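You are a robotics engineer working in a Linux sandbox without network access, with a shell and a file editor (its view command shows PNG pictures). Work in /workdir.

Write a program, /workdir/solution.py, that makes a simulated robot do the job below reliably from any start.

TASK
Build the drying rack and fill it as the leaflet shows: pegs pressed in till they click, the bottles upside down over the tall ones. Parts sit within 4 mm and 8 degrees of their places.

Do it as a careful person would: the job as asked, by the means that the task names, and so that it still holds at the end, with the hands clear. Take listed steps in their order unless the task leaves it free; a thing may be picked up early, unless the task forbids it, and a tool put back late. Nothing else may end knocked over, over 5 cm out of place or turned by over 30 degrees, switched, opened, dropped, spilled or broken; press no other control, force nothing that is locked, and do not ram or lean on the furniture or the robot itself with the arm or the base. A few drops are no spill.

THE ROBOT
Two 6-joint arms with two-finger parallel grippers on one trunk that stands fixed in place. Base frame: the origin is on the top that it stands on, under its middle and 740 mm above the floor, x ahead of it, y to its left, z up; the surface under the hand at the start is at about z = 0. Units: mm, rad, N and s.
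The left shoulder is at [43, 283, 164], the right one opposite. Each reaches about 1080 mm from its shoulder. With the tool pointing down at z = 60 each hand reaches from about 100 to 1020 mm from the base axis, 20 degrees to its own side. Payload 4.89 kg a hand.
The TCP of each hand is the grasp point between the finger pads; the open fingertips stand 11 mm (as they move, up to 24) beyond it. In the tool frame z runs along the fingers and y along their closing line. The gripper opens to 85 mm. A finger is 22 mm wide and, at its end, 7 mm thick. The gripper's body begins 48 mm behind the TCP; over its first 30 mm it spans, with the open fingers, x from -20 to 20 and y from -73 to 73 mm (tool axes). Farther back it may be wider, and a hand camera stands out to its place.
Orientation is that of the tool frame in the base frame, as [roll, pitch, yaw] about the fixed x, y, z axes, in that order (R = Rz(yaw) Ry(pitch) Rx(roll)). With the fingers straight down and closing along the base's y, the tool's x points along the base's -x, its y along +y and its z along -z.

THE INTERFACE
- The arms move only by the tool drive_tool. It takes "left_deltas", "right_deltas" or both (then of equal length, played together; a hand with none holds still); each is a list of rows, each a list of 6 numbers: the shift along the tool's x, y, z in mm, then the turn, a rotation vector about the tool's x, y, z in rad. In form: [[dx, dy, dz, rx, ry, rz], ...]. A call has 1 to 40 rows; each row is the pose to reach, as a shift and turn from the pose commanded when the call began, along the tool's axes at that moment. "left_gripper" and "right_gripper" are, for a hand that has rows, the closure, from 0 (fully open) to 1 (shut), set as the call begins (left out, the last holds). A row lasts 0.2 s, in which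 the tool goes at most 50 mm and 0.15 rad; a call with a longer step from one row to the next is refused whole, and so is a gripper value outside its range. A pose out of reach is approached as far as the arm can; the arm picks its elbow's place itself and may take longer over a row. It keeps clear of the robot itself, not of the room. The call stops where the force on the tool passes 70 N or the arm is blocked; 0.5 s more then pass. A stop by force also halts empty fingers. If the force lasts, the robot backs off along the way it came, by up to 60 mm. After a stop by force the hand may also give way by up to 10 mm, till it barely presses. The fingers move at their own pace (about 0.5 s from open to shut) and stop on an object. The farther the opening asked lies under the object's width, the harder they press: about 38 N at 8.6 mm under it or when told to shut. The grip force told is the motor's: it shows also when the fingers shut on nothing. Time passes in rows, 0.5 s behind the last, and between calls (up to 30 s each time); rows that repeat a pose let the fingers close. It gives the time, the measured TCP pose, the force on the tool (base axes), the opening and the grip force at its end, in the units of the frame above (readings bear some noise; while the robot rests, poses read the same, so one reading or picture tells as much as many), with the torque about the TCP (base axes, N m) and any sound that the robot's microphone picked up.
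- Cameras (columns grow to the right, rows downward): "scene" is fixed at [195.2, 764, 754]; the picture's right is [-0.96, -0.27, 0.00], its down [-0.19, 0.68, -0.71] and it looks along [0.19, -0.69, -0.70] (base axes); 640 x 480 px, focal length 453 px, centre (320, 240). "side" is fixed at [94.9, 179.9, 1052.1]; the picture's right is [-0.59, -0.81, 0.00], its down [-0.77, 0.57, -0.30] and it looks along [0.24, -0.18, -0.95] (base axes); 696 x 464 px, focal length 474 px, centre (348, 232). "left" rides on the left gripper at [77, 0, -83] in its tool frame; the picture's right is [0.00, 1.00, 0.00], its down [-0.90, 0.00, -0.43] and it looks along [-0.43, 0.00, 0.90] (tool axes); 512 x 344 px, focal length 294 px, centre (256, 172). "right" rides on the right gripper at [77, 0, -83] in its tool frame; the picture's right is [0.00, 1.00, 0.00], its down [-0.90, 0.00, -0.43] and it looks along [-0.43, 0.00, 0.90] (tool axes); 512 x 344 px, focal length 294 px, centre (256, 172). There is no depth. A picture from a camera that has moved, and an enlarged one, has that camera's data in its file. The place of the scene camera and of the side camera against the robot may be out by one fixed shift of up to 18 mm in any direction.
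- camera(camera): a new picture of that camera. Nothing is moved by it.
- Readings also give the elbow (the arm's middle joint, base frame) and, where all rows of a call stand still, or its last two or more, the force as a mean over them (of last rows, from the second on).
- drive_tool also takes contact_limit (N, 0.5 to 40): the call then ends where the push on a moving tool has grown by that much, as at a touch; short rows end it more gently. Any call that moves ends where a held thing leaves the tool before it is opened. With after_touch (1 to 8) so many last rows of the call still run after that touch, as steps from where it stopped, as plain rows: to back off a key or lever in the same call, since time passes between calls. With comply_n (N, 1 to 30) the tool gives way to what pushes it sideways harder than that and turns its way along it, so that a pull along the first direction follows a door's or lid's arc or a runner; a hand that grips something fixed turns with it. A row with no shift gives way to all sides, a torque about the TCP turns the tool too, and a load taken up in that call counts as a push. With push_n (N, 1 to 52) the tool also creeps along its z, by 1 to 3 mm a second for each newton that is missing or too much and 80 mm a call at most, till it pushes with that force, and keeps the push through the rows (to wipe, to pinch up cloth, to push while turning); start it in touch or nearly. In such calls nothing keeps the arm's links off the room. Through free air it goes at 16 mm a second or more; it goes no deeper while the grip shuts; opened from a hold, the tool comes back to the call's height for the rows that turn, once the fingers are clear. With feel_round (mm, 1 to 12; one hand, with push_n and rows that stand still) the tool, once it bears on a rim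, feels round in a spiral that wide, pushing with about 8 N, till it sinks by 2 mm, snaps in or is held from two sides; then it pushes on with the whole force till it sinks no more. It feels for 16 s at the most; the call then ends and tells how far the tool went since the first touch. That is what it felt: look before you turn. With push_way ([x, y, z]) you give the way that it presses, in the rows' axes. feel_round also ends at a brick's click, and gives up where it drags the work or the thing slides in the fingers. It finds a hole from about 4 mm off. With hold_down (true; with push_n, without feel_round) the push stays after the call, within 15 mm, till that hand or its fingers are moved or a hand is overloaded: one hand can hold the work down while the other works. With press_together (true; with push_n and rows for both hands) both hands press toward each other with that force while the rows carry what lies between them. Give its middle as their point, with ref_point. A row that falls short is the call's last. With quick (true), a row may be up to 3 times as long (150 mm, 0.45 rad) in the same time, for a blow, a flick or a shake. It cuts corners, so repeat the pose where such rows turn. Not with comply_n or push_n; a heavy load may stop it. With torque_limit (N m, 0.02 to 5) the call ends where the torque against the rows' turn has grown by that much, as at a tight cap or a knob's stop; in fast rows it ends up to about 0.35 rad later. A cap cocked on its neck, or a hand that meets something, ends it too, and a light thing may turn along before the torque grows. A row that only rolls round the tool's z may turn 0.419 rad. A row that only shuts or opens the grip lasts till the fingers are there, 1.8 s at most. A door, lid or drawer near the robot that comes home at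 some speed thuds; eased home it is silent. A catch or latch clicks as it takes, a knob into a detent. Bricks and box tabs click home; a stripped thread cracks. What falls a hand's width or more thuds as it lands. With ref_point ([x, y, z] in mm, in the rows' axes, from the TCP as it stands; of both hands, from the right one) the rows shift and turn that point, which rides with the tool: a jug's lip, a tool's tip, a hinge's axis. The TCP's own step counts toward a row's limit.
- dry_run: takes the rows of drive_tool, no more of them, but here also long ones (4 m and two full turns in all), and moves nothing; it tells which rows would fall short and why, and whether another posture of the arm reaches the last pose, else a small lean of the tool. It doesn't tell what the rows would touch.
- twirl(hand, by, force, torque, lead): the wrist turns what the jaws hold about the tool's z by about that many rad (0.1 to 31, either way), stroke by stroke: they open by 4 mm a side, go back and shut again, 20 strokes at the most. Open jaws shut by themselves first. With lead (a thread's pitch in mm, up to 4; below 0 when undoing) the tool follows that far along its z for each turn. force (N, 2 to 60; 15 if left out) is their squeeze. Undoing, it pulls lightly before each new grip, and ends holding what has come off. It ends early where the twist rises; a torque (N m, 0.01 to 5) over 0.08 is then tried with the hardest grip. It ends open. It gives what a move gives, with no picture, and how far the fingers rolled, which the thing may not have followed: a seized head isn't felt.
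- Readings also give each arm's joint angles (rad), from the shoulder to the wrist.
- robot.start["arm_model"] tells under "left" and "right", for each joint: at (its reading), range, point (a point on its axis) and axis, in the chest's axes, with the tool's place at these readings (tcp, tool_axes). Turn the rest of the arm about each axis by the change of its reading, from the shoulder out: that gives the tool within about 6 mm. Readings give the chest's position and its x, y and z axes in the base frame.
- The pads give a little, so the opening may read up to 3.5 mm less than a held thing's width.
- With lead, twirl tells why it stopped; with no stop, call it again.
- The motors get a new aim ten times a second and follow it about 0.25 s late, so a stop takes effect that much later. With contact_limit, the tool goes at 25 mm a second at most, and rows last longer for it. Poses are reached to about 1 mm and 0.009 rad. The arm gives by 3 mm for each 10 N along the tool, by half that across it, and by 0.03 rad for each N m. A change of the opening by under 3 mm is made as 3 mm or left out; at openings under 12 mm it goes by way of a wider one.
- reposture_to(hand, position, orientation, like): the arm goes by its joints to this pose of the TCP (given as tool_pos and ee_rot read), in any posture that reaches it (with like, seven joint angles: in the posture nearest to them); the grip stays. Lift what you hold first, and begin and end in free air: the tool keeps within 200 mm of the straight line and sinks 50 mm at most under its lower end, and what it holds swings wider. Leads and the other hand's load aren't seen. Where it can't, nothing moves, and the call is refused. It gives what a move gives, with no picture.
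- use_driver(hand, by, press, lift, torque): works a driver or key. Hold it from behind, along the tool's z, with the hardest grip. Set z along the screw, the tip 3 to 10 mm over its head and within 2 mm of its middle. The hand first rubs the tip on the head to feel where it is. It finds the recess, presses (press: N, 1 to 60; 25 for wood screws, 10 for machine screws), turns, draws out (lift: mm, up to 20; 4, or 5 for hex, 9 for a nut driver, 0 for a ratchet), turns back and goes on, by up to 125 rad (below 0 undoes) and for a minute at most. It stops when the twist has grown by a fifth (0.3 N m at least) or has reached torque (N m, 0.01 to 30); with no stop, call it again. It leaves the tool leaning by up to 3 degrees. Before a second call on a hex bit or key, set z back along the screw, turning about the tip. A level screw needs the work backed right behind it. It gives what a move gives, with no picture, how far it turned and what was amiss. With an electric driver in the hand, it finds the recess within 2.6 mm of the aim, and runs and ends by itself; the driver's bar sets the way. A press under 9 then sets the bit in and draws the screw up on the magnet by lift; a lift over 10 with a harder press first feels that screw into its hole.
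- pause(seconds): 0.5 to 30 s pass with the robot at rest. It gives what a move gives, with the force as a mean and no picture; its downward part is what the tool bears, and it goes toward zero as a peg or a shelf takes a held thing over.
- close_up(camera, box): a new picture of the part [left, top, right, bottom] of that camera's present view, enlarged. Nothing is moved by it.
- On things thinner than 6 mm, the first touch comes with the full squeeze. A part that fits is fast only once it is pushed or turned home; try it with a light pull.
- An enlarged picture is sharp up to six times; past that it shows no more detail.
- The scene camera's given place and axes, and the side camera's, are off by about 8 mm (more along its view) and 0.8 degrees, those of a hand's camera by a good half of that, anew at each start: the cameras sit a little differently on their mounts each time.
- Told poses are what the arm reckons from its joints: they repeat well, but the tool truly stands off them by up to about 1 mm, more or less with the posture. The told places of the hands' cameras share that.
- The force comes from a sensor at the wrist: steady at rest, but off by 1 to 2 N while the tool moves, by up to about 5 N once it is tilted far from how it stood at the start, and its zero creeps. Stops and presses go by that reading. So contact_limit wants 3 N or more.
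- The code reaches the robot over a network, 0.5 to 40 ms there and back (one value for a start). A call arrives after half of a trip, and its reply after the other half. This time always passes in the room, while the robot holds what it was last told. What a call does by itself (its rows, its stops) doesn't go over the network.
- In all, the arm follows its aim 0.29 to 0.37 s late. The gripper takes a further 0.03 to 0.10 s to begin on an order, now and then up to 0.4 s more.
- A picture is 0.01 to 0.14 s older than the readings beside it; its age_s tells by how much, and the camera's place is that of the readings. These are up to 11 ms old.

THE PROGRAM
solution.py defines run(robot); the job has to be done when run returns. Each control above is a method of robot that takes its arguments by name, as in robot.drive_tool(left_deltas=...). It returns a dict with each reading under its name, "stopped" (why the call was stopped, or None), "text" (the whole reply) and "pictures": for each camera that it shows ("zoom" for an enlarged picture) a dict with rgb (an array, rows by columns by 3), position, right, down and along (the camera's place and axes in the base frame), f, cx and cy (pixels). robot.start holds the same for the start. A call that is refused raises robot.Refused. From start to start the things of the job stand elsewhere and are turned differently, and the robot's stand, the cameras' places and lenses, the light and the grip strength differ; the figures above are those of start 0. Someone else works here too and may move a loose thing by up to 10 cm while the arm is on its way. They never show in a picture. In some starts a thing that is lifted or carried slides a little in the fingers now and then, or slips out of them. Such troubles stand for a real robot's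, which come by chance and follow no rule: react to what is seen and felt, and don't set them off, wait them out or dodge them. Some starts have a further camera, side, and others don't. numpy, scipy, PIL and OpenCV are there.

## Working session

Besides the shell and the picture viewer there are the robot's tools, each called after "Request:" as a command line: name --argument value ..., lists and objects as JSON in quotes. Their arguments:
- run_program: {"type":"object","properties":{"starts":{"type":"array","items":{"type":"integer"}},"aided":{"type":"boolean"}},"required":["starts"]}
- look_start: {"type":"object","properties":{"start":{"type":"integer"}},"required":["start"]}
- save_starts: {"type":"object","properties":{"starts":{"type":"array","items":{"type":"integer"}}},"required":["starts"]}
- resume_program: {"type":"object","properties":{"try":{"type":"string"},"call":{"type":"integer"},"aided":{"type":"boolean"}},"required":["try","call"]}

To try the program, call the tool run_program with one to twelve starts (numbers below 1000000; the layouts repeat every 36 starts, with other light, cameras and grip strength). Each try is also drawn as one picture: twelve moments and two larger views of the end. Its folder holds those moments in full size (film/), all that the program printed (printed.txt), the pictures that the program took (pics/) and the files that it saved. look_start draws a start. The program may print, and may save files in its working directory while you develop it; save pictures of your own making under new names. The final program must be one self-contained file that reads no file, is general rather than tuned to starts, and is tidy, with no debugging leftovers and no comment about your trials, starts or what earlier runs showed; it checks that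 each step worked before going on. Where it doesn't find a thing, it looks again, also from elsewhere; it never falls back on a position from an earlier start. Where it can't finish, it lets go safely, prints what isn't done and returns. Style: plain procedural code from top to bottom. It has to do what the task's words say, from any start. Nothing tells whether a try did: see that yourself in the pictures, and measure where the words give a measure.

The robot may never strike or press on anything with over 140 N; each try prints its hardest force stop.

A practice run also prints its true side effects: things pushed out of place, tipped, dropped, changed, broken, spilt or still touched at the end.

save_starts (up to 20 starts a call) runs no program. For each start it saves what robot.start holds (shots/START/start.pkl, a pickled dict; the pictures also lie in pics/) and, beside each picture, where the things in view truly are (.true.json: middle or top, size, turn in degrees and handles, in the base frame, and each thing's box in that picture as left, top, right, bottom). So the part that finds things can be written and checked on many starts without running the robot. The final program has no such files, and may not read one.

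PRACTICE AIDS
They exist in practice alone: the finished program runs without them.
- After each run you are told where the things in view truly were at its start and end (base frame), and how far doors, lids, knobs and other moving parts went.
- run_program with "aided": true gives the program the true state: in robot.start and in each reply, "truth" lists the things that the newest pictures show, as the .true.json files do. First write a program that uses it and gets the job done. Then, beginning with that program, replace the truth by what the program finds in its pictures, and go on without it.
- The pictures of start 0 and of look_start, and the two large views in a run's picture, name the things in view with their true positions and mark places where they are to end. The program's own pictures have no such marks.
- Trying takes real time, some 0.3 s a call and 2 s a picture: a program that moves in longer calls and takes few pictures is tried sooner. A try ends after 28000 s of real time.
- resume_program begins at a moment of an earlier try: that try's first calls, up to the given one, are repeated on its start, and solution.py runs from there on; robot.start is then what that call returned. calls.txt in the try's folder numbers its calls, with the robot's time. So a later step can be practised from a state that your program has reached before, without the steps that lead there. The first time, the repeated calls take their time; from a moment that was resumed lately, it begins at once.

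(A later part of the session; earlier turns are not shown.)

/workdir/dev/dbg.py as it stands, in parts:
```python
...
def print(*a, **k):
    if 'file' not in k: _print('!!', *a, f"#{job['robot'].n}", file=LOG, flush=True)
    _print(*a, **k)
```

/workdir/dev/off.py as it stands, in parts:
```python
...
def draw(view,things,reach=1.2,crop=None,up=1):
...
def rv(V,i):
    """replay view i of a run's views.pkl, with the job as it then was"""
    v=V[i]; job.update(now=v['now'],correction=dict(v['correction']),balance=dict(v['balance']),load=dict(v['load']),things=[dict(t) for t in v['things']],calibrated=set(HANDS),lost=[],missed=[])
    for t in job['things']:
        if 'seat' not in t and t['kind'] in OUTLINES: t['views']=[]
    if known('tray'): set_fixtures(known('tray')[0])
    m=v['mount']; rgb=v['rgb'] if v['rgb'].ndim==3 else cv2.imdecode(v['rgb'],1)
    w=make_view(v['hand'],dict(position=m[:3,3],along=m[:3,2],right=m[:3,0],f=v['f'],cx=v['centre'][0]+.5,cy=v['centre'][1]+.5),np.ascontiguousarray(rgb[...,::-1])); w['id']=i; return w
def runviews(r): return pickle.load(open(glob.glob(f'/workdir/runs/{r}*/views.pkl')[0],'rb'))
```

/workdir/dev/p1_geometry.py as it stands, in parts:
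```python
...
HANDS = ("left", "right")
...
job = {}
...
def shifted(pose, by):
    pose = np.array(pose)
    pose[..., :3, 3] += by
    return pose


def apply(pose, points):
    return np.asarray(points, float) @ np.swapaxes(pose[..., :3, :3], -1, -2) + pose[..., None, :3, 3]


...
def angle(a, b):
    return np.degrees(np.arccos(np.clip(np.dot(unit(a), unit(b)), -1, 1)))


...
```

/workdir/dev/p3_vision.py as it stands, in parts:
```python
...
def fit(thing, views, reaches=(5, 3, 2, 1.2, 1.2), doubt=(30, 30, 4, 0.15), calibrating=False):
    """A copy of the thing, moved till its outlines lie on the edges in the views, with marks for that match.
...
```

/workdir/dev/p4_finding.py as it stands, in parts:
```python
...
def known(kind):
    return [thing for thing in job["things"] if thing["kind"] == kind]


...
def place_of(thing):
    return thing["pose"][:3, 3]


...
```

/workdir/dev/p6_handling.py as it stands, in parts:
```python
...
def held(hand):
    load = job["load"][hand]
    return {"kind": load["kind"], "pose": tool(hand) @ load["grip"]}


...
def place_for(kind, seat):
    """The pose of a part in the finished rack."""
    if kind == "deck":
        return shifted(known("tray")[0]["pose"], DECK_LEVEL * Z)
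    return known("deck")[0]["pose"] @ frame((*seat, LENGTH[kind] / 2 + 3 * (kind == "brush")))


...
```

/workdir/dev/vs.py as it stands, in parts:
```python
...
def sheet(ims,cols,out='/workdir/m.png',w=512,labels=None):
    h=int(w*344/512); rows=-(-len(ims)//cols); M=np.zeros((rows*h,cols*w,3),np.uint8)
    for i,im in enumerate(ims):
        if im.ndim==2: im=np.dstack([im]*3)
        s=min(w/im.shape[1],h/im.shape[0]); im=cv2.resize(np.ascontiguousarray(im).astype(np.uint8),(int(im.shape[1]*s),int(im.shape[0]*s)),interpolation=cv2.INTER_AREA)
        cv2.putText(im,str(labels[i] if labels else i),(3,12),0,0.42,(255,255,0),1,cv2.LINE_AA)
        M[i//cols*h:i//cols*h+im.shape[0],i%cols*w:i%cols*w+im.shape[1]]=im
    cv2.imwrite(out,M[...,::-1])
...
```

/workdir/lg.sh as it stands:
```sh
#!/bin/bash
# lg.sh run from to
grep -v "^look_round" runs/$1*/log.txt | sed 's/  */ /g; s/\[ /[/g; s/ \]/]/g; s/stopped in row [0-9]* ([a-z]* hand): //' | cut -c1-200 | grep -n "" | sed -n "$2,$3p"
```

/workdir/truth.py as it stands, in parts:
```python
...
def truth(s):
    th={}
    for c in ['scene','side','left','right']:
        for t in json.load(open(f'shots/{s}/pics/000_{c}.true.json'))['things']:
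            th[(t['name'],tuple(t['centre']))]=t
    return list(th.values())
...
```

```bash
cd /workdir && cat dev/vs.py && cat > /tmp/a.py <<'E'
exec(open('/workdir/dev/off.py').read())
V=runviews('017')
ims=[]
for i in (1,2,5,7,8,9,19,20,21):
    w=rv(V,i); ims.append(w['rgb'])
sheet(ims,3) if 'cols' in sheet.__code__.co_varnames or True else None
E
python3 /tmp/a.py
```

```text
import sys,pickle,cv2,numpy as np,glob
sys.path.insert(0,'/workdir')
def load(p):
    V=pickle.load(open(p,'rb'))
    for v in V:
        if v['rgb'].ndim<3: v['rgb']=cv2.imdecode(v['rgb'],1)
    return V
def sheet(ims,cols,out='/workdir/m.png',w=512,labels=None):
    h=int(w*344/512); rows=-(-len(ims)//cols); M=np.zeros((rows*h,cols*w,3),np.uint8)
    for i,im in enumerate(ims):
        if im.ndim==2: im=np.dstack([im]*3)
        s=min(w/im.shape[1],h/im.shape[0]); im=cv2.resize(np.ascontiguousarray(im).astype(np.uint8),(int(im.shape[1]*s),int(im.shape[0]*s)),interpolation=cv2.INTER_AREA)
        cv2.putText(im,str(labels[i] if labels else i),(3,12),0,0.42,(255,255,0),1,cv2.LINE_AA)
        M[i//cols*h:i//cols*h+im.shape[0],i%cols*w:i%cols*w+im.shape[1]]=im
    cv2.imwrite(out,M[...,::-1])
if __name__=='__main__':
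    V=load(sys.argv[1]); idx=eval(sys.argv[3]) if len(sys.argv)>3 else range(len(V))
    sheet([V[i]['rgb'] for i in idx],int(sys.argv[2]),labels=[f"{i} {V[i]['hand']} {V[i].get('tag','')}" for i in idx])
```

View /workdir/m.png

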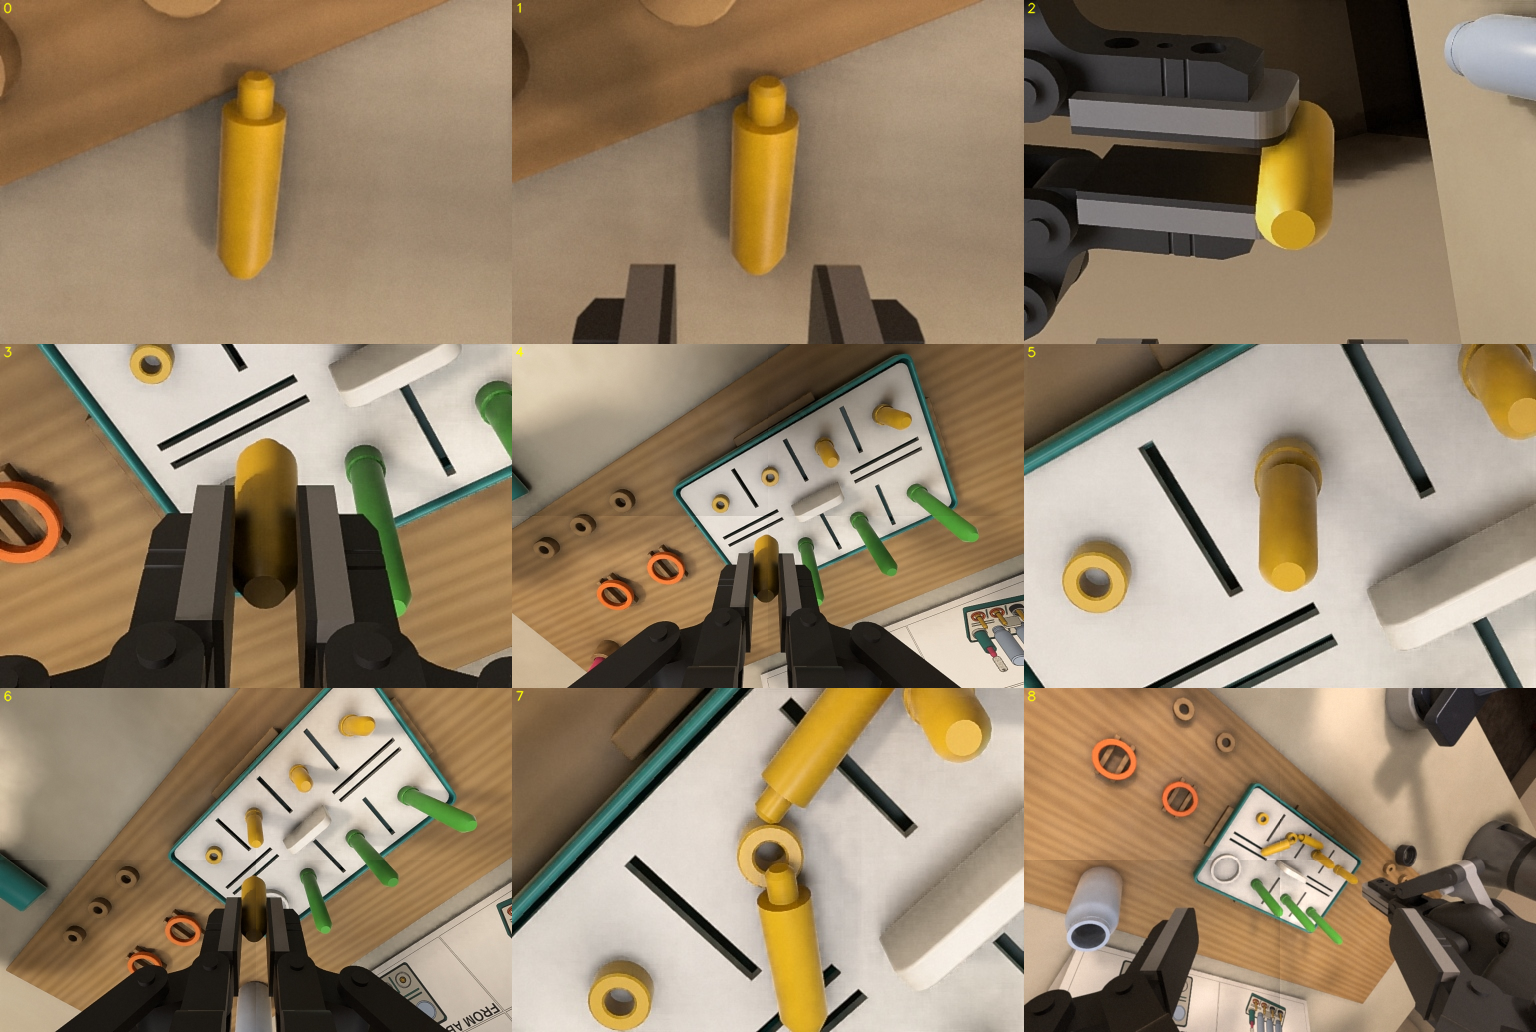

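```bash
cd /workdir && ./lg.sh 016 1 400 | grep -E "^[0-9]+:(put| #| let go|!!| fit refit| fit check_grip|press_on)" | cut -c1-170 | head -90
```

```text
19: fit check_grip deck v[10] [409.06 249.43 125.55] d[0.16 -0.16 -0.38] 0.1deg m0.74 s0.68 
21:put ['left', (0, 0)] #62 t51
22: fit check_grip deck v[11] [320.28 -19.71 140.32] d[0.34 0.05 0.38] 0.2deg m0.78 s0.66 
24: #73 left {'contact_limit': 5.0} pos [318.8 -19.3 56.6] F [-0.2 0. 0.4] gap 8.0 grip 32.8 | touch
25: let go at [320.86 -19.67 23.05] tilt 0.1 lean 0 F [-0.2, 0.0, 0.4]
57: fit check_grip green peg v[32] [229.71 -190.77 165.96] d[-0.35 -0.53 0.02] 0.7deg m0.80 s0.28 
58:put ['right', (40, 84)] #178 t154
59: fit check_grip green peg v[33] [361. 63.96 181.71] d[-0.15 -0.54 -0.23] 0.6deg m0.82 s0.29 
60: fit refit_deck deck v[34] [321.11 -20. 23.62] d[0.05 -0.04 0.] 0.0deg m0.92 s0.62 
61: #190 right {'contact_limit': 5.0} pos [360.8 64.3 78.9] F [0.6 0. -0.3] gap 12.8 grip 32.8 | touch
62: #191 right {'push_n': 22} pos [361.1 64.8 76.4] F [-1.2 -2.2 23.1] gap 12.8 grip 32.9 | 
63: #192 right {'push_n': 32} pos [361.8 65.7 67.3] F [-2.3 -2.3 26.5] gap 12.8 grip 32.9 | heard: snap
64: #193 right {'push_n': 3} pos [360.6 64.3 67.7] F [1.7 -0.6 3.7] gap 12.8 grip 33.0 | 
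65: let go at [360.63 64.27 61.34] tilt 0.5 lean 1 F [1.7, -0.6, 3.7]
77: fit check_grip green peg v[39] [229.93 -245.4 165.76] d[-0.14 -0.47 0.07] 0.7deg m0.83 s0.29 
78:put ['right', (40, 26)] #214 t199
79: fit check_grip green peg v[40] [360.86 6.66 182.18] d[-0.03 -0.71 -0.01] 0.6deg m0.75 s0.26 
80: fit refit_deck deck v[41] [319.98 -20.55 23.62] d[-1.13 -0.56 -0.] 0.0deg m0.86 s0.78 
81: #223 right {'contact_limit': 5.0} pos [359.6 5.3 79.3] F [0.2 0. 0.9] gap 12.8 grip 32.9 | touch
82: #224 right {'push_n': 22} pos [360. 5.5 76.7] F [-0.5 -1.4 21.] gap 12.8 grip 33.2 | 
83: #225 right {'push_n': 32} pos [360.5 5.9 70.7] F [-3.2 -2.6 30.7] gap 12.8 grip 33.0 | heard: snap
84: #226 right {'push_n': 3} pos [359.4 4.9 71.] F [1.4 0.5 3.6] gap 12.8 grip 32.5 | 
85: let go at [359.61 5.28 65.09] tilt 0.2 lean 0 F [1.4, 0.5, 3.6]
97: fit check_grip green peg v[46] [231.44 -300.16 165.32] d[0.48 0.16 0.18] 0.1deg m0.75 s0.21 
98:put ['left', (40, -32)] #250 t259
99: fit check_grip green peg v[47] [359.38 -51.74 181.82] d[0.15 0.33 0.17] 0.3deg m0.76 s0.21 
100: fit refit_deck deck v[48] [319.71 -20.58 23.63] d[-0.27 -0.02 0.01] 0.0deg m0.86 s0.71 
101: #262 left {'contact_limit': 5.0} pos [360. -52.6 79.3] F [-0.7 -0.1 -0.1] gap 12.8 grip 32.6 | touch
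102: #263 left {'push_n': 22} pos [360.5 -53.1 72.3] F [-2. 1.6 19.1] gap 12.8 grip 32.7 | heard: snap
103: #264 left {'push_n': 3} pos [360. -52.6 72.4] F [-0.9 0.4 3.] gap 12.8 grip 32.7 | 
104: let go at [360.15 -52.75 66.45] tilt 0.1 lean 0 F [-0.9, 0.4, 3.0]
116: fit check_grip yellow peg v[53] [240.75 135.49 127.83] d[0.25 0.07 -0.05] 0.9deg m0.87 s0.39 
120: fit check_grip yellow peg v[56] [275.16 149.16 337.1] d[0.15 -0.26 -0.18] 0.4deg m0.88 s0.47 
121:put ['right', (-42, 81)] #300 t332
122: fit check_grip yellow peg v[57] [277.68 59.86 163.37] d[0.33 -0.56 -0.31] 0.3deg m0.86 s0.51 
123: fit refit_deck deck v[58] [320.11 -21.06 23.63] d[0.4 -0.48 0.] 0.0deg m0.88 s0.55 
124: #312 right {'contact_limit': 5.0} pos [278.1 59.8 86.3] F [0.1 0. 0.2] gap 12.5 grip 32.6 | touch
125: #313 right {'push_n': 22} pos [278.6 60.3 79.8] F [-3.1 -3.2 22.3] gap 12.5 grip 32.2 | heard: snap
126: #314 right {'push_n': 3} pos [278.6 59.8 80.1] F [0.2 1.3 3.7] gap 12.5 grip 32.7 | 
127: let go at [278.72 59.96 47.98] tilt 0.3 lean 0 F [0.2, 1.3, 3.7]
139: fit check_grip yellow peg v[63] [283.37 182.83 100.8] d[0.4 0.75 -1.03] 0.9deg m0.86 s0.60 
141:put ['left', (-42, 27)] #335 t379
142: fit check_grip yellow peg v[65] [278.05 67.24 136.3] d[0.45 -0.79 -0.74] 0.7deg m0.81 s0.60 
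143: fit refit_deck deck v[66] [320.78 -20.78 23.63] d[0.68 0.27 -0.] 0.0deg m0.84 s0.78 
144: #348 left {'contact_limit': 5.0} pos [278.8 26.2 78.3] F [-1.3 1.4 0.6] gap 12.5 grip 33.4 | touch
145: #349 left {'push_n': 10, 'feel_round': 4} pos [279.2 26.4 75.1] F [-3.9 2.3 10.2] gap 12.5 grip 33.0 | the left tool went since the first touch: [0.4, 0.2, -2.8]
146: #350 left {'push_n': 3} pos [279.4 26.1 75.3] F [-1.8 1. 4.2] gap 12.5 grip 32.9 | 
147: #351 left {'push_n': 22} pos [279.5 26.2 73.] F [-3.8 1.6 21.6] gap 12.5 grip 32.6 | 
148: #352 left {'push_n': 32} pos [279.6 26.6 64.5] F [-5.1 2.4 27.1] gap 12.8 grip 32.9 | heard: snap
149: #353 left {'push_n': 3} pos [279.6 26.3 64.9] F [-0.9 0.3 1.5] gap 12.5 grip 32.6 | 
150: let go at [279.89 6.57 42.07] tilt 0.3 lean 45 F [-0.9, 0.3, 1.5]
162: fit check_grip yellow peg v[71] [173.28 269.97 118.81] d[-0.33 0.36 0.2] 1.0deg m0.84 s0.19 
166: fit check_grip yellow peg v[74] [394.06 -83.38 318.08] d[-0.33 0.22 -0.02] 0.9deg m0.68 s0.47 
167:put ['left', (-42, -27)] #388 t495
168: fit check_grip yellow peg v[75] [277.94 -47.16 164.16] d[0.25 0.45 -0.31] 1.0deg m0.74 s0.47 
169: fit refit_deck deck v[76] [321.3 -18.95 23.63] d[0.52 1.83 -0.] 0.0deg m0.79 s0.75 
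170: #400 left {'contact_limit': 5.0} pos [279.4 -46.4 86.2] F [-0.7 -0.3 1.] gap 12.5 grip 33.4 | touch
171: #401 left {'push_n': 10, 'feel_round': 4} pos [280. -46.1 83.8] F [-3.6 0. 8.] gap 12.5 grip 32.8 | the left tool went since the first touch: [0.7, 0.4, -2.5]
172: #402 left {'push_n': 3} pos [280.2 -45.8 83.8] F [-1.1 -0.2 3.5] gap 12.5 grip 32.4 | 
173: #403 left {'push_n': 22} pos [281.5 -46.8 82.] F [-2.8 0. 22.3] gap 12.5 grip 32.9 | 
174: #404 left {'push_n': 32} pos [282. -47.9 74.] F [-3.1 0.3 29.3] gap 12.5 grip 32.8 | heard: snap
175: #405 left {'push_n': 3} pos [280.9 -46.7 74.1] F [0.5 -3. 2.5] gap 12.5 grip 32.9 | 
176: let go at [280.67 -46.21 42.96] tilt 0.4 lean 1 F [0.5, -3.0, 2.5]
178:!! yellow peg: the yellow peg does not sit as it should #409
188: fit check_grip yellow peg v[81] [284.85 -49.5 161.15] d[-1.22 -0.84 -0.15] 3.6deg m0.31 s0.38 
205:!! yellow peg: the yellow peg has slid in the right hand #430
206:put ['right', (-42, -27)] #430 t573
207: fit check_grip yellow peg v[83] [259.47 -65.5 161.93] d[0.07 -1.26 2.64] 3.6deg m0.54 s0.38 
213:!! yellow peg: the yellow peg has slid in the right hand #434
215:!! yellow peg: there is no room to put the yellow peg down #434
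217:!! yellow peg: there is no room to put the yellow peg down #434
219:!! yellow peg: there is no room to put the yellow peg down #434
221:!! yellow peg: there is no room to put the yellow peg down #434
223:!! yellow peg: there is no room to put the yellow peg down #434
225:!! yellow peg: there is no room to put the yellow peg down #434
227:!! yellow peg: there is no room to put the yellow peg down #434
229:!! yellow peg: there is no room to put the yellow peg down #434
231:!! yellow peg: there is no room to put the yellow peg down #434
233:!! yellow peg: there is no room to put the yellow peg down #434
235:!! yellow peg: there is no room to put the yellow peg down #434
238:!! yellow peg: there is no room to put the yellow peg down #434
240:!! yellow peg: there is no room to put the yellow peg down #434
242:!! yellow peg: there is no room to put the yellow peg down #434
244:!! yellow peg: there is no room to put the yellow peg down #434
246:!! yellow peg: there is no room to put the yellow peg down #434
248:!! yellow peg: there is no room to put the yellow peg down #434
250:!! yellow peg: there is no room to put the yellow peg down #434
252:!! yellow peg: there is no room to put the yellow peg down #434
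254:!! yellow peg: there is no room to put the yellow peg down #434
256:!! yellow peg: there is no room to put the yellow peg down #434
```

```bash
cd /workdir && ./lg.sh 017 747 1600 | grep -v " scan v" | cut -c1-175 | head -150
```

```text
747:checkpoint 6 call 3602 time 2772.2
748:take ['holder', (40, -85)] #3602 t2772
749: plan holder [144.52 -278.54 15.44] z[-1. 0.07 -0.01] m0.62: left hand over lean 1 pitch 90 grip [7. 0. 11.18] open 41.0
751: plan holder [141.5 -278.57 12.15] z[-1. 0.07 -0.07] m0.65: left hand over lean 8 pitch 102 grip [6.85 0. 15.63] open 41.0
752: fit take holder v[646] [145.75 -278.03 11.56] d[4.25 0.55 -0.59] 4.9deg m0.79 s1.00 
753: fit take holder v[645, 646] [143.22 -277.7 18.03] d[1.72 0.88 5.88] 12.6deg m0.46 s1.00 
754: fit take holder v[647] [144.65 -278.16 14.56] d[1.43 -0.46 -3.47] 4.0deg m0.78 s1.00 
755: fit take holder v[645, 646, 647] [144.93 -278.16 14.21] d[1.71 -0.46 -3.82] 9.0deg m0.59 s1.00 
756:!! holder: the holder lies otherwise than it seemed #3613
757:take ['holder', (40, -85)] #3614 t2806
758: plan holder [144.93 -278.16 14.21] z[-1. 0.08 -0.01] m0.59: left hand over lean 1 pitch 90 grip [7. 0. 11.18] open 41.0
760: plan holder [144.49 -278.25 15.7] z[-1. 0.08 0.03] m0.68: left hand over lean 2 pitch 90 grip [7. 0. 11.18] open 41.0
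761: fit take holder v[649] [146.37 -278.17 12.02] d[1.88 0.09 -3.68] 0.7deg m0.77 s1.00 
762: fit take holder v[648, 649] [144.9 -278.18 15.82] d[0.41 0.07 0.12] 2.0deg m0.59 s1.00 
763: fit take holder v[650] [146.66 -278.04 13.26] d[1.76 0.14 -2.56] 0.2deg m0.69 s1.00 
764: fit take holder v[648, 649, 650] [144.99 -278. 15.67] d[0.09 0.18 -0.15] 0.3deg m0.57 s1.00 
765: close left True err [0.11 -0.71 0.62] gap 32.3 grip 19.3 F [-0.7, 0.8, 2.5]
766: fit check_grip holder v[651] [144.49 -278.09 129.68] d[0.55 0.45 -1.09] 0.2deg m0.76 s0.71 
767:!! holder: there is no free way for the right arm #3631
768:hand_over ['left'] #3631 t2832
769: fit find_in_hand holder v[652, 653] [464.36 157.93 345.94] d[-0.32 0.59 0.27] 3.1deg m0.43 s0.69 
770: fit find_in_hand holder v[652, 653] [464.19 158.54 346.49] d[-0.48 1.2 0.82] 4.2deg m0.43 s0.69 
771: fit find_in_hand holder v[652, 653] [464.78 155.12 343.13] d[0.1 -2.22 7.47] 3.2deg m0.41 s0.72 
772: fit find_in_hand holder v[652, 653] [467.79 158.62 328.83] d[3.11 1.28 3.17] 3.4deg m0.24 s0.72 
773: fit find_in_hand holder v[652, 653] [464.35 154.85 343.36] d[-0.14 -0.57 -1.51] 12.3deg m0.40 s0.67 
774: fit find_in_hand holder v[652, 653] [463.94 152.73 341.28] d[-0.55 -2.69 6.41] 8.5deg m0.31 s0.68 
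775: fit find_in_hand holder v[652, 653] [468.8 152.98 324.76] d[4.3 -2.44 -0.11] 2.1deg m0.20 s0.72 
776: fit find_in_hand holder v[652, 653] [464.24 158.37 346.25] d[-0.82 -1.01 0.37] 11.6deg m0.42 s0.69 
777: fit find_in_hand holder v[652, 653] [466.44 158.09 341.22] d[1.38 -1.3 5.34] 7.4deg m0.25 s0.69 
778: fit find_in_hand holder v[652, 653] [468.4 157.34 326.46] d[3.34 -2.05 0.58] 3.3deg m0.22 s0.67 
779: fit find_in_hand holder v[652, 653] [464.05 152.85 341.42] d[-0.47 -0.93 -2.15] 3.1deg m0.33 s0.65 
780: fit find_in_hand holder v[652, 653] [463.65 148.53 336.74] d[-0.87 -5.25 3.17] 6.6deg m0.26 s0.69 
781: fit find_in_hand holder v[652, 653] [468.3 148.68 320.95] d[3.77 -5.11 -2.62] 10.3deg m0.19 s0.84 
782: fit find_in_hand holder v[652, 653] [466.14 161.87 346.99] d[0.55 0.5 1.49] 3.9deg m0.19 s0.55 
783: fit find_in_hand holder v[652, 653] [465.84 164.98 338.76] d[0.25 3.62 3.26] 8.7deg m0.25 s0.56 
784: fit find_in_hand holder v[652, 653] [469.3 161.34 322.29] d[3.7 -0.03 -3.21] 4.9deg m0.17 s0.57 
785: fit check_grip holder v[654] [464.27 156.45 344.63] d[-0.41 -0.89 -1.03] 0.5deg m0.61 s0.71 
786: fit find_in_hand holder v[654, 655] [464.64 157.99 346.53] d[0.06 0.65 0.86] 1.5deg m0.55 s0.70 
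787: fit find_in_hand holder v[654, 655] [464.54 158.05 346.51] d[-0.04 0.71 0.85] 1.4deg m0.55 s0.71 
788: fit find_in_hand holder v[654, 655] [463.33 155.75 343.23] d[-1.25 -1.59 7.56] 4.5deg m0.37 s0.72 
789: fit find_in_hand holder v[654, 655] [470.49 154.56 325.61] d[5.91 -2.78 -0.06] 6.8deg m0.23 s0.68 
790: fit find_in_hand holder v[654, 655] [464.51 157.8 346.38] d[0.11 2.39 1.51] 15.9deg m0.52 s0.64 
791: fit find_in_hand holder v[654, 655] [463.87 149.4 337.7] d[-0.53 -6.02 2.83] 11.1deg m0.31 s0.72 
792: fit find_in_hand holder v[654, 655] [469. 153.36 325.41] d[4.6 -2.05 0.54] 1.8deg m0.22 s0.71 
793: fit find_in_hand holder v[654, 655] [464.48 157.34 345.67] d[-0.47 -2.04 -0.21] 14.5deg m0.53 s0.71 
794: fit find_in_hand holder v[654, 655] [466.98 157.91 335.17] d[2.03 -1.47 -0.71] 4.0deg m0.30 s0.66 
795: fit find_in_hand holder v[654, 655] [469.19 157.85 329.79] d[4.23 -1.53 3.91] 5.6deg m0.23 s0.58 
796: fit find_in_hand holder v[654, 655] [463.75 153.23 342.26] d[-0.67 -0.55 -1.31] 5.0deg m0.35 s0.65 
797: fit find_in_hand holder v[654, 655] [464.22 151.9 340.54] d[-0.2 -1.89 6.98] 2.6deg m0.32 s0.62 
798: fit find_in_hand holder v[654, 655] [467.85 149.92 320.63] d[3.43 -3.87 -2.93] 4.1deg m0.22 s0.82 
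799: fit find_in_hand holder v[654, 655] [464.11 160.21 345.83] d[-1.38 -1.16 0.33] 2.7deg m0.25 s0.55 
800: fit find_in_hand holder v[654, 655] [467.41 161.52 334.68] d[1.91 0.15 -0.82] 8.8deg m0.28 s0.58 
801: fit find_in_hand holder v[654, 655] [469.4 162.13 330.69] d[3.9 0.76 5.19] 9.2deg m0.24 s0.53 
802:!! holder: the holder was not clearly seen in the left hand #3638
803:hand_over ['left'] #3638 t2847
804: fit find_in_hand holder v[656, 657] [372.59 181.45 353.77] d[-0.74 -0.26 -0.95] 2.2deg m0.47 s0.70 
805: fit find_in_hand holder v[656, 657] [372.65 181.4 353.36] d[-0.67 -0.31 -1.35] 3.4deg m0.48 s0.70 
806: fit find_in_hand holder v[656, 657] [372.43 181.13 352.42] d[-0.9 -0.58 7.7] 2.9deg m0.45 s0.72 
807: fit find_in_hand holder v[656, 657] [371.01 180.47 346.49] d[-2.32 -1.24 11.78] 2.2deg m0.25 s0.69 
808: fit find_in_hand holder v[656, 657] [371.99 180.16 351.57] d[-0.36 0.19 -2.01] 15.3deg m0.46 s0.67 
809: fit find_in_hand holder v[656, 657] [370.97 178.82 349.34] d[-1.37 -1.15 5.76] 7.7deg m0.35 s0.66 
810: fit find_in_hand holder v[656, 657] [368.84 178.46 343.5] d[-3.5 -1.51 9.92] 2.5deg m0.22 s0.78 
811: fit find_in_hand holder v[656, 657] [372.07 181.73 353.33] d[-2.39 -1.92 -1.88] 14.0deg m0.45 s0.72 
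812: fit find_in_hand holder v[656, 657] [372.31 181.39 352.54] d[-2.15 -2.26 7.33] 13.6deg m0.43 s0.71 
813: fit find_in_hand holder v[656, 657] [374.72 184.3 335.06] d[0.26 0.64 -0.15] 3.7deg m0.27 s0.67 
814: fit find_in_hand holder v[656, 657] [371.77 178.03 349.4] d[0.16 -0.54 -2.49] 4.0deg m0.32 s0.64 
815: fit find_in_hand holder v[656, 657] [369.62 178.9 348.18] d[-1.99 0.32 6.28] 2.7deg m0.30 s0.66 
816: fit find_in_hand holder v[656, 657] [367.78 176.83 343.03] d[-3.82 -1.75 11.13] 3.6deg m0.19 s0.79 
817: fit find_in_hand holder v[656, 657] [373.56 187.1 355.99] d[-2.08 1.48 0.97] 4.4deg m0.25 s0.55 
818: fit find_in_hand holder v[656, 657] [374.23 187.34 345.02] d[-1.41 1.72 -0.01] 7.6deg m0.22 s0.55 
819: fit find_in_hand holder v[656, 657] [374.72 184.89 334.73] d[-0.92 -0.73 -0.3] 5.8deg m0.20 s0.55 
820: fit check_grip holder v[658] [372.46 180.95 352.78] d[-0.87 -0.76 -1.93] 0.7deg m0.68 s0.71 
821: fit find_in_hand holder v[658, 659] [373.18 181.83 354.97] d[-0.15 0.12 0.25] 1.1deg m0.53 s0.70 
822: fit find_in_hand holder v[658, 659] [373.03 181.79 354.87] d[-0.29 0.08 0.16] 1.5deg m0.50 s0.70 
823: fit find_in_hand holder v[658, 659] [372.92 181.59 354.14] d[-0.41 -0.12 9.42] 3.9deg m0.52 s0.70 
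824: fit find_in_hand holder v[658, 659] [371.68 179. 338.87] d[-1.65 -2.71 4.16] 8.6deg m0.25 s0.71 
825: fit find_in_hand holder v[658, 659] [372.42 180.56 352.68] d[0.08 0.59 -0.9] 16.6deg m0.48 s0.63 
826: fit find_in_hand holder v[658, 659] [370.47 178.09 348.56] d[-1.87 -1.88 4.99] 1.9deg m0.34 s0.66 
827: fit find_in_hand holder v[658, 659] [370.84 179.07 338.57] d[-1.5 -0.89 5.] 6.3deg m0.24 s0.75 
828: fit find_in_hand holder v[658, 659] [372.99 181.75 354.54] d[-1.47 -1.91 -0.67] 12.8deg m0.52 s0.69 
829: fit find_in_hand holder v[658, 659] [372.92 181.7 354.34] d[-1.54 -1.95 9.13] 12.7deg m0.51 s0.69 
830: fit find_in_hand holder v[658, 659] [374.84 185.75 337.46] d[0.39 2.09 2.25] 0.8deg m0.24 s0.63 
831: fit find_in_hand holder v[658, 659] [371.24 179.17 349.83] d[-0.37 0.59 -2.06] 0.7deg m0.43 s0.63 
832: fit find_in_hand holder v[658, 659] [370.56 181.16 351.42] d[-1.05 2.58 9.52] 9.7deg m0.44 s0.65 
833: fit find_in_hand holder v[658, 659] [369.5 180.53 329.81] d[-2.11 1.96 -2.08] 4.6deg m0.24 s0.78 
834: fit find_in_hand holder v[658, 659] [374.03 187.96 356.92] d[-1.61 2.34 1.89] 5.7deg m0.27 s0.54 
835: fit find_in_hand holder v[658, 659] [374.14 189.88 351.43] d[-1.5 4.26 6.4] 6.3deg m0.26 s0.52 
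836: fit find_in_hand holder v[658, 659] [375.27 187.26 335.68] d[-0.37 1.64 0.65] 12.0deg m0.21 s0.54 
837:!! holder: the holder was not clearly seen in the left hand #3646
838:hand_over ['left'] #3646 t2860
839: fit find_in_hand holder v[660, 661] [280.33 136.1 316.62] d[-0.32 0.26 -0.72] 2.3deg m0.50 s0.70 
840: fit find_in_hand holder v[660, 661] [280.22 136.22 316.58] d[-0.44 0.38 -0.75] 2.3deg m0.47 s0.70 
841: fit find_in_hand holder v[660, 661] [280.19 136.23 316.51] d[-0.46 0.38 9.18] 2.3deg m0.48 s0.69 
842: fit find_in_hand holder v[660, 661] [280.26 136.19 298.32] d[-0.39 0.34 0.99] 7.1deg m0.23 s0.67 
843: fit find_in_hand holder v[660, 661] [279.68 135.17 316.09] d[0.3 1.25 -0.68] 13.4deg m0.42 s0.64 
844: fit find_in_hand holder v[660, 661] [278.32 132.58 313.59] d[-1.06 -1.34 6.81] 9.8deg m0.38 s0.67 
845: fit find_in_hand holder v[660, 661] [278.59 133.58 297.25] d[-0.8 -0.34 0.47] 1.2deg m0.20 s0.72 
846: fit find_in_hand holder v[660, 661] [279. 137.65 316.56] d[-3. -0.13 -0.63] 11.7deg m0.38 s0.70 
847: fit find_in_hand holder v[660, 661] [280. 137.72 311.77] d[-2.01 -0.07 4.58] 10.4deg m0.30 s0.68 
848: fit find_in_hand holder v[660, 661] [280.26 137.38 299.39] d[-1.75 -0.4 2.2] 1.2deg m0.23 s0.63 
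849: fit find_in_hand holder v[660, 661] [279.22 133.21 315.04] d[0.9 1.03 -0.53] 4.0deg m0.29 s0.62 
850: fit find_in_hand holder v[660, 661] [276.71 131.73 311.96] d[-1.61 -0.45 6.39] 3.0deg m0.29 s0.64 
851: fit find_in_hand holder v[660, 661] [276.04 129.07 294.76] d[-2.28 -3.11 -0.81] 8.6deg m0.20 s0.81 
852: fit find_in_hand holder v[660, 661] [280.95 139.04 317.44] d[-2.38 -0.53 1.09] 3.3deg m0.26 s0.55 
853: fit find_in_hand holder v[660, 661] [280.86 141.06 306.61] d[-2.46 1.49 0.26] 8.0deg m0.28 s0.55 
854: fit find_in_hand holder v[660, 661] [281.6 140.62 297.26] d[-1.73 1.05 0.91] 6.1deg m0.25 s0.59 
855: fit check_grip holder v[662] [279.88 135.23 316.05] d[-0.78 -0.62 -1.29] 0.4deg m0.62 s0.71 
856: fit find_in_hand holder v[662, 663] [280.97 135.87 317.16] d[0.32 0.02 -0.08] 2.1deg m0.58 s0.71 
857: fit find_in_hand holder v[662, 663] [281.02 135.85 317.16] d[0.37 0.01 -0.07] 2.2deg m0.58 s0.70 
858: fit find_in_hand holder v[662, 663] [280.76 136.16 317.29] d[0.11 0.32 10.05] 1.1deg m0.54 s0.71 
859: fit find_in_hand holder v[662, 663] [280.69 140.49 302.81] d[0.03 4.65 5.57] 10.1deg m0.23 s0.62 
860: fit find_in_hand holder v[662, 663] [280.88 135.75 317.17] d[1.49 1.83 0.49] 15.9deg m0.58 s0.64 
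861: fit find_in_hand holder v[662, 663] [277.86 132.58 314.04] d[-1.52 -1.34 7.36] 4.4deg m0.32 s0.67 
862: fit find_in_hand holder v[662, 663] [278.58 133.53 299.6] d[-0.81 -0.39 2.93] 5.3deg m0.21 s0.71 
863: fit find_in_hand holder v[662, 663] [280.98 136.62 317.53] d[-1.03 -1.17 0.44] 15.3deg m0.55 s0.70 
864: fit find_in_hand holder v[662, 663] [279.42 138.82 313.] d[-2.59 1.03 5.91] 10.3deg m0.27 s0.70 
865: fit find_in_hand holder v[662, 663] [280.63 140.41 302.86] d[-1.38 2.63 5.77] 5.1deg m0.24 s0.57 
866: fit find_in_hand holder v[662, 663] [278.55 132.33 313.95] d[0.23 0.15 -1.52] 2.9deg m0.33 s0.63 
867: fit find_in_hand holder v[662, 663] [275.82 131.8 310.42] d[-2.49 -0.38 4.95] 3.3deg m0.28 s0.72 
868: fit find_in_hand holder v[662, 663] [279.53 134.92 301.42] d[1.21 2.74 5.95] 6.3deg m0.23 s0.71 
869: fit find_in_hand holder v[662, 663] [282.2 145.49 320.29] d[-1.13 5.92 4.04] 9.4deg m0.27 s0.55 
870: fit find_in_hand holder v[662, 663] [281.39 143.66 309.93] d[-1.94 4.09 3.68] 8.2deg m0.26 s0.55 
871: fit find_in_hand holder v[662, 663] [281.32 142.05 296.64] d[-2.01 2.48 0.39] 5.3deg m0.20 s0.58 
872:!! holder: the holder was not clearly seen in the left hand #3654
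873:hand_over ['left'] #3654 t2873
874: fit find_in_hand holder v[664, 665] [346.59 130.88 312.1] d[-0.18 -0.56 -0.32] 1.9deg m0.62 s0.71 
875: fit find_in_hand holder v[664, 665] [346.6 130.89 312.06] d[-0.17 -0.55 -0.35] 2.0deg m0.61 s0.71 
876: fit find_in_hand holder v[664, 665] [347.27 130.7 311.82] d[0.5 -0.74 9.41] 3.3deg m0.61 s0.71 
877: fit find_in_hand holder v[664, 665] [350.14 134.95 300.47] d[3.36 3.51 8.06] 2.3deg m0.35 s0.69 
878: fit find_in_hand holder v[664, 665] [346.67 130.83 312.05] d[0.77 1.49 0.16] 18.6deg m0.60 s0.71 
879: fit find_in_hand holder v[664, 665] [345.08 128.4 309.77] d[-0.83 -0.94 7.89] 11.8deg m0.40 s0.66 
880: fit find_in_hand holder v[664, 665] [345.48 127.87 293.75] d[-0.43 -1.47 1.86] 4.0deg m0.20 s0.68 
881: fit find_in_hand holder v[664, 665] [347.25 130.69 311.84] d[-0.34 -2.94 -0.42] 15.2deg m0.60 s0.71 
882: fit find_in_hand holder v[664, 665] [346.68 130.88 311.68] d[-0.91 -2.75 9.42] 14.6deg m0.58 s0.70 
883: fit find_in_hand holder v[664, 665] [346.96 132.21 296.09] d[-0.63 -1.41 3.84] 1.6deg m0.26 s0.67 
884: fit find_in_hand holder v[664, 665] [345.32 126.69 308.78] d[0.25 -0.81 -1.93] 6.3deg m0.31 s0.64 
885: fit find_in_hand holder v[664, 665] [344.13 126.73 307.73] d[-0.94 -0.77 7.03] 2.5deg m0.34 s0.62 
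886: fit find_in_hand holder v[664, 665] [344.52 124.27 291.64] d[-0.55 -3.23 0.93] 11.5deg m0.21 s0.75 
887: fit find_in_hand holder v[664, 665] [352.2 140.22 314.37] d[3.92 4.53 2.96] 8.3deg m0.26 s0.53 
888: fit find_in_hand holder v[664, 665] [348.63 137.85 305.38] d[0.35 2.16 3.97] 7.5deg m0.24 s0.53 
889: fit find_in_hand holder v[664, 665] [347.02 137.11 290.22] d[-1.26 1.41 -1.19] 3.4deg m0.20 s0.59 
890: close right True err [-0.65 -0.08 -0.47] gap 32.8 grip 19.6 F [-0.6, -1.1, 0.8]
891: fit check_grip holder v[666] [349.35 131.75 309.67] d[2.79 0.61 -2.2] 1.0deg m0.52 s0.52 
892: fit find_in_hand holder v[666, 667] [347.02 130.59 313.63] d[0.46 -0.55 1.76] 0.6deg m0.55 s0.44 
893: fit find_in_hand holder v[666, 667] [346.99 130.94 313.8] d[0.43 -0.2 1.92] 1.2deg m0.55 s0.47 
894: fit find_in_hand holder v[666, 667] [345.78 129.98 311.64] d[-0.79 -1.16 9.77] 4.4deg m0.46 s0.48 
895: fit find_in_hand holder v[666, 667] [344.81 135.51 296.13] d[-1.75 4.37 4.25] 7.7deg m0.22 s0.67 
896: fit find_in_hand holder v[666, 667] [345.38 131.91 313.04] d[0.5 -0.09 1.42] 11.8deg m0.43 s0.48 
897: fit find_in_hand holder v[666, 667] [340.15 132.94 307.77] d[-4.73 0.93 6.15] 5.5deg m0.33 s0.52 
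898: fit find_in_hand holder v[666, 667] [346.73 136.3 295.68] d[1.85 4.29 4.05] 4.8deg m0.32 s0.69 
```

```bash
cd /workdir && cat > /tmp/a.py <<'E'
exec(open('/workdir/dev/off.py').read())
V=runviews('017')
ims=[];idx=(645,646,647,653,655,657,659,665,667)
for i in idx:
    w=rv(V,i); th=[held(h) for h in HANDS if job['load'][h]] or known('holder')
    ims.append(draw(w,th,crop=60))
sheet(ims,3,labels=idx)
import json
for s in (0,9,22,24):
    from truth import truth
    print(s,[ (t['name'],t['centre'],t['size'],t['tilt']) for t in truth(s) if 'holder' in t['name'] or 'seal' in t['name'] or 'collar' in t['name'] or 'brush' in t['name']])
E
python3 /tmp/a.py
```

```text
0 [('black collar', [267.0, 405.0, 15.0], [40.0, 38.0, 18.0], 0), ('orange seal', [315.0, -100.0, 17.0], [40.0, 38.0, 6.0], 0), ('black collar', [187.0, 74.0, 13.0], [40.0, 38.0, 18.0], 14), ('orange seal', [315.0, -175.0, 17.0], [40.0, 38.0, 6.0], 0), ('teal brush holder', [138.0, -273.0, 31.0], [33.0, 33.0, 62.0], 0), ('pink neck brush', [382.0, -255.0, 70.0], [22.0, 22.0, 128.0], 0)]
9 [('black collar', [257.0, 375.0, 15.0], [40.0, 38.0, 18.0], 0), ('orange seal', [315.0, -100.0, 17.0], [40.0, 38.0, 6.0], 0), ('black collar', [201.0, 175.0, 15.0], [40.0, 38.0, 18.0], 0), ('orange seal', [315.0, -175.0, 17.0], [40.0, 38.0, 6.0], 0), ('teal brush holder', [146.0, -271.0, 16.0], [33.0, 33.0, 62.0], 90), ('pink neck brush', [382.0, -255.0, 70.0], [22.0, 22.0, 128.0], 0)]
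22 [('black collar', [254.0, 276.0, 15.0], [40.0, 38.0, 18.0], 0), ('orange seal', [315.0, -200.0, 17.0], [40.0, 38.0, 6.0], 0), ('black collar', [204.0, 115.0, 15.0], [40.0, 38.0, 18.0], 0), ('orange seal', [315.0, -275.0, 17.0], [40.0, 38.0, 6.0], 0), ('teal brush holder', [142.0, -266.0, 16.0], [33.0, 33.0, 62.0], 91), ('pink neck brush', [382.0, -355.0, 70.0], [22.0, 22.0, 128.0], 0)]
24 [('black collar', [270.0, 292.0, 15.0], [40.0, 38.0, 18.0], 0), ('orange seal', [315.0, -200.0, 17.0], [40.0, 38.0, 6.0], 0), ('black collar', [188.0, 190.0, 14.0], [40.0, 38.0, 18.0], 14), ('orange seal', [315.0, -275.0, 17.0], [40.0, 38.0, 6.0], 0), ('teal brush holder', [144.0, -278.0, 16.0], [33.0, 33.0, 62.0], 90), ('pink neck brush', [382.0, -355.0, 70.0], [22.0, 22.0, 128.0], 0)]
```

View /workdir/m.png

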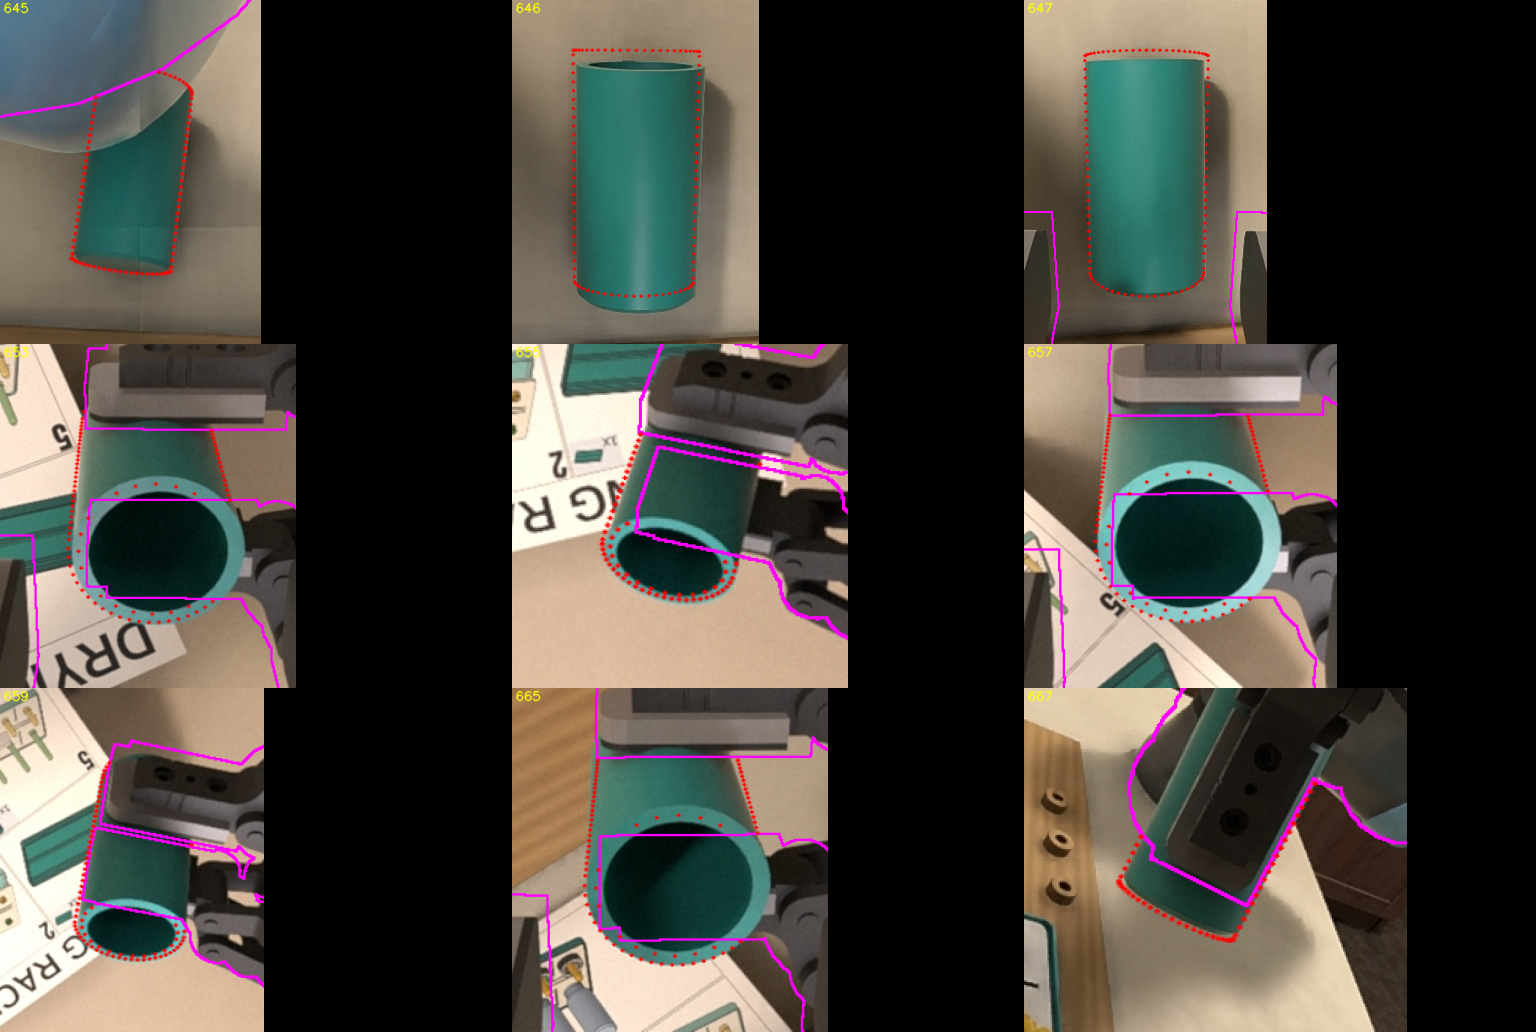

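```bash
cd /workdir && cat > /tmp/a.py <<'E'
exec(open('/workdir/dev/off.py').read())
V=runviews('017')
a=rv(V,9); b=rv(V,19)
deck=known('deck')[0]
for w in (a,b):
    d=fit(deck,[w],(3,2,1.2,1.2),(3,3,.1,.001)); print(place_of(d),d['match'],d['in sight'], apply(d['pose'],[(-42,-27,0)]))
p={'kind':'yellow peg','pose':shifted(place_for('yellow peg',(-42,-27)),3.5*Z)}
ims=[]
for vs in ([a],[b],[a,b]):
    f=fit(p,vs,(4,3,2,1.2,1.2),(4,4,1,.2)); print(place_of(f),f['pose'][:3,2],angle(f['pose'][:3,2],Z),f['match'], apply(f['pose'],[(0,0,-24),(0,0,24)]))
ims=[draw(a,[f],crop=60),draw(b,[f],crop=30,up=4)]
for i in (4,5,6,7):
    w=rv(V,i); ims.append(draw(w,[held(h) for h in HANDS if job['load'][h]],crop=60))
sheet(ims,3)
E
python3 /tmp/a.py
```

```text
[320.62 -18.85  23.64] 0.5273136827509225 0.24 [[277.88 -44.65  23.63]]
[319.58 -18.11  23.63] 0.7423884684776257 0.7661538461538462 [[277.21 -44.53  23.63]]
[279.77 -45.44  51.14] [ 0.17 -0.1   0.98] 11.225489604129871 0.6031466769258932 [[275.79 -43.    27.59]
 [283.75 -47.89  74.68]]
[280.47 -45.96  51.13] [ 0.13 -0.07  0.99] 8.619070275803654 0.6419587884235595 [[277.33 -44.22  27.4 ]
 [283.61 -47.71  74.86]]
[279.87 -45.46  51.06] [ 0.16 -0.1   0.98] 11.119148188614599 0.5940133844591822 [[275.95 -43.    27.51]
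 [283.8  -47.91  74.61]]
```

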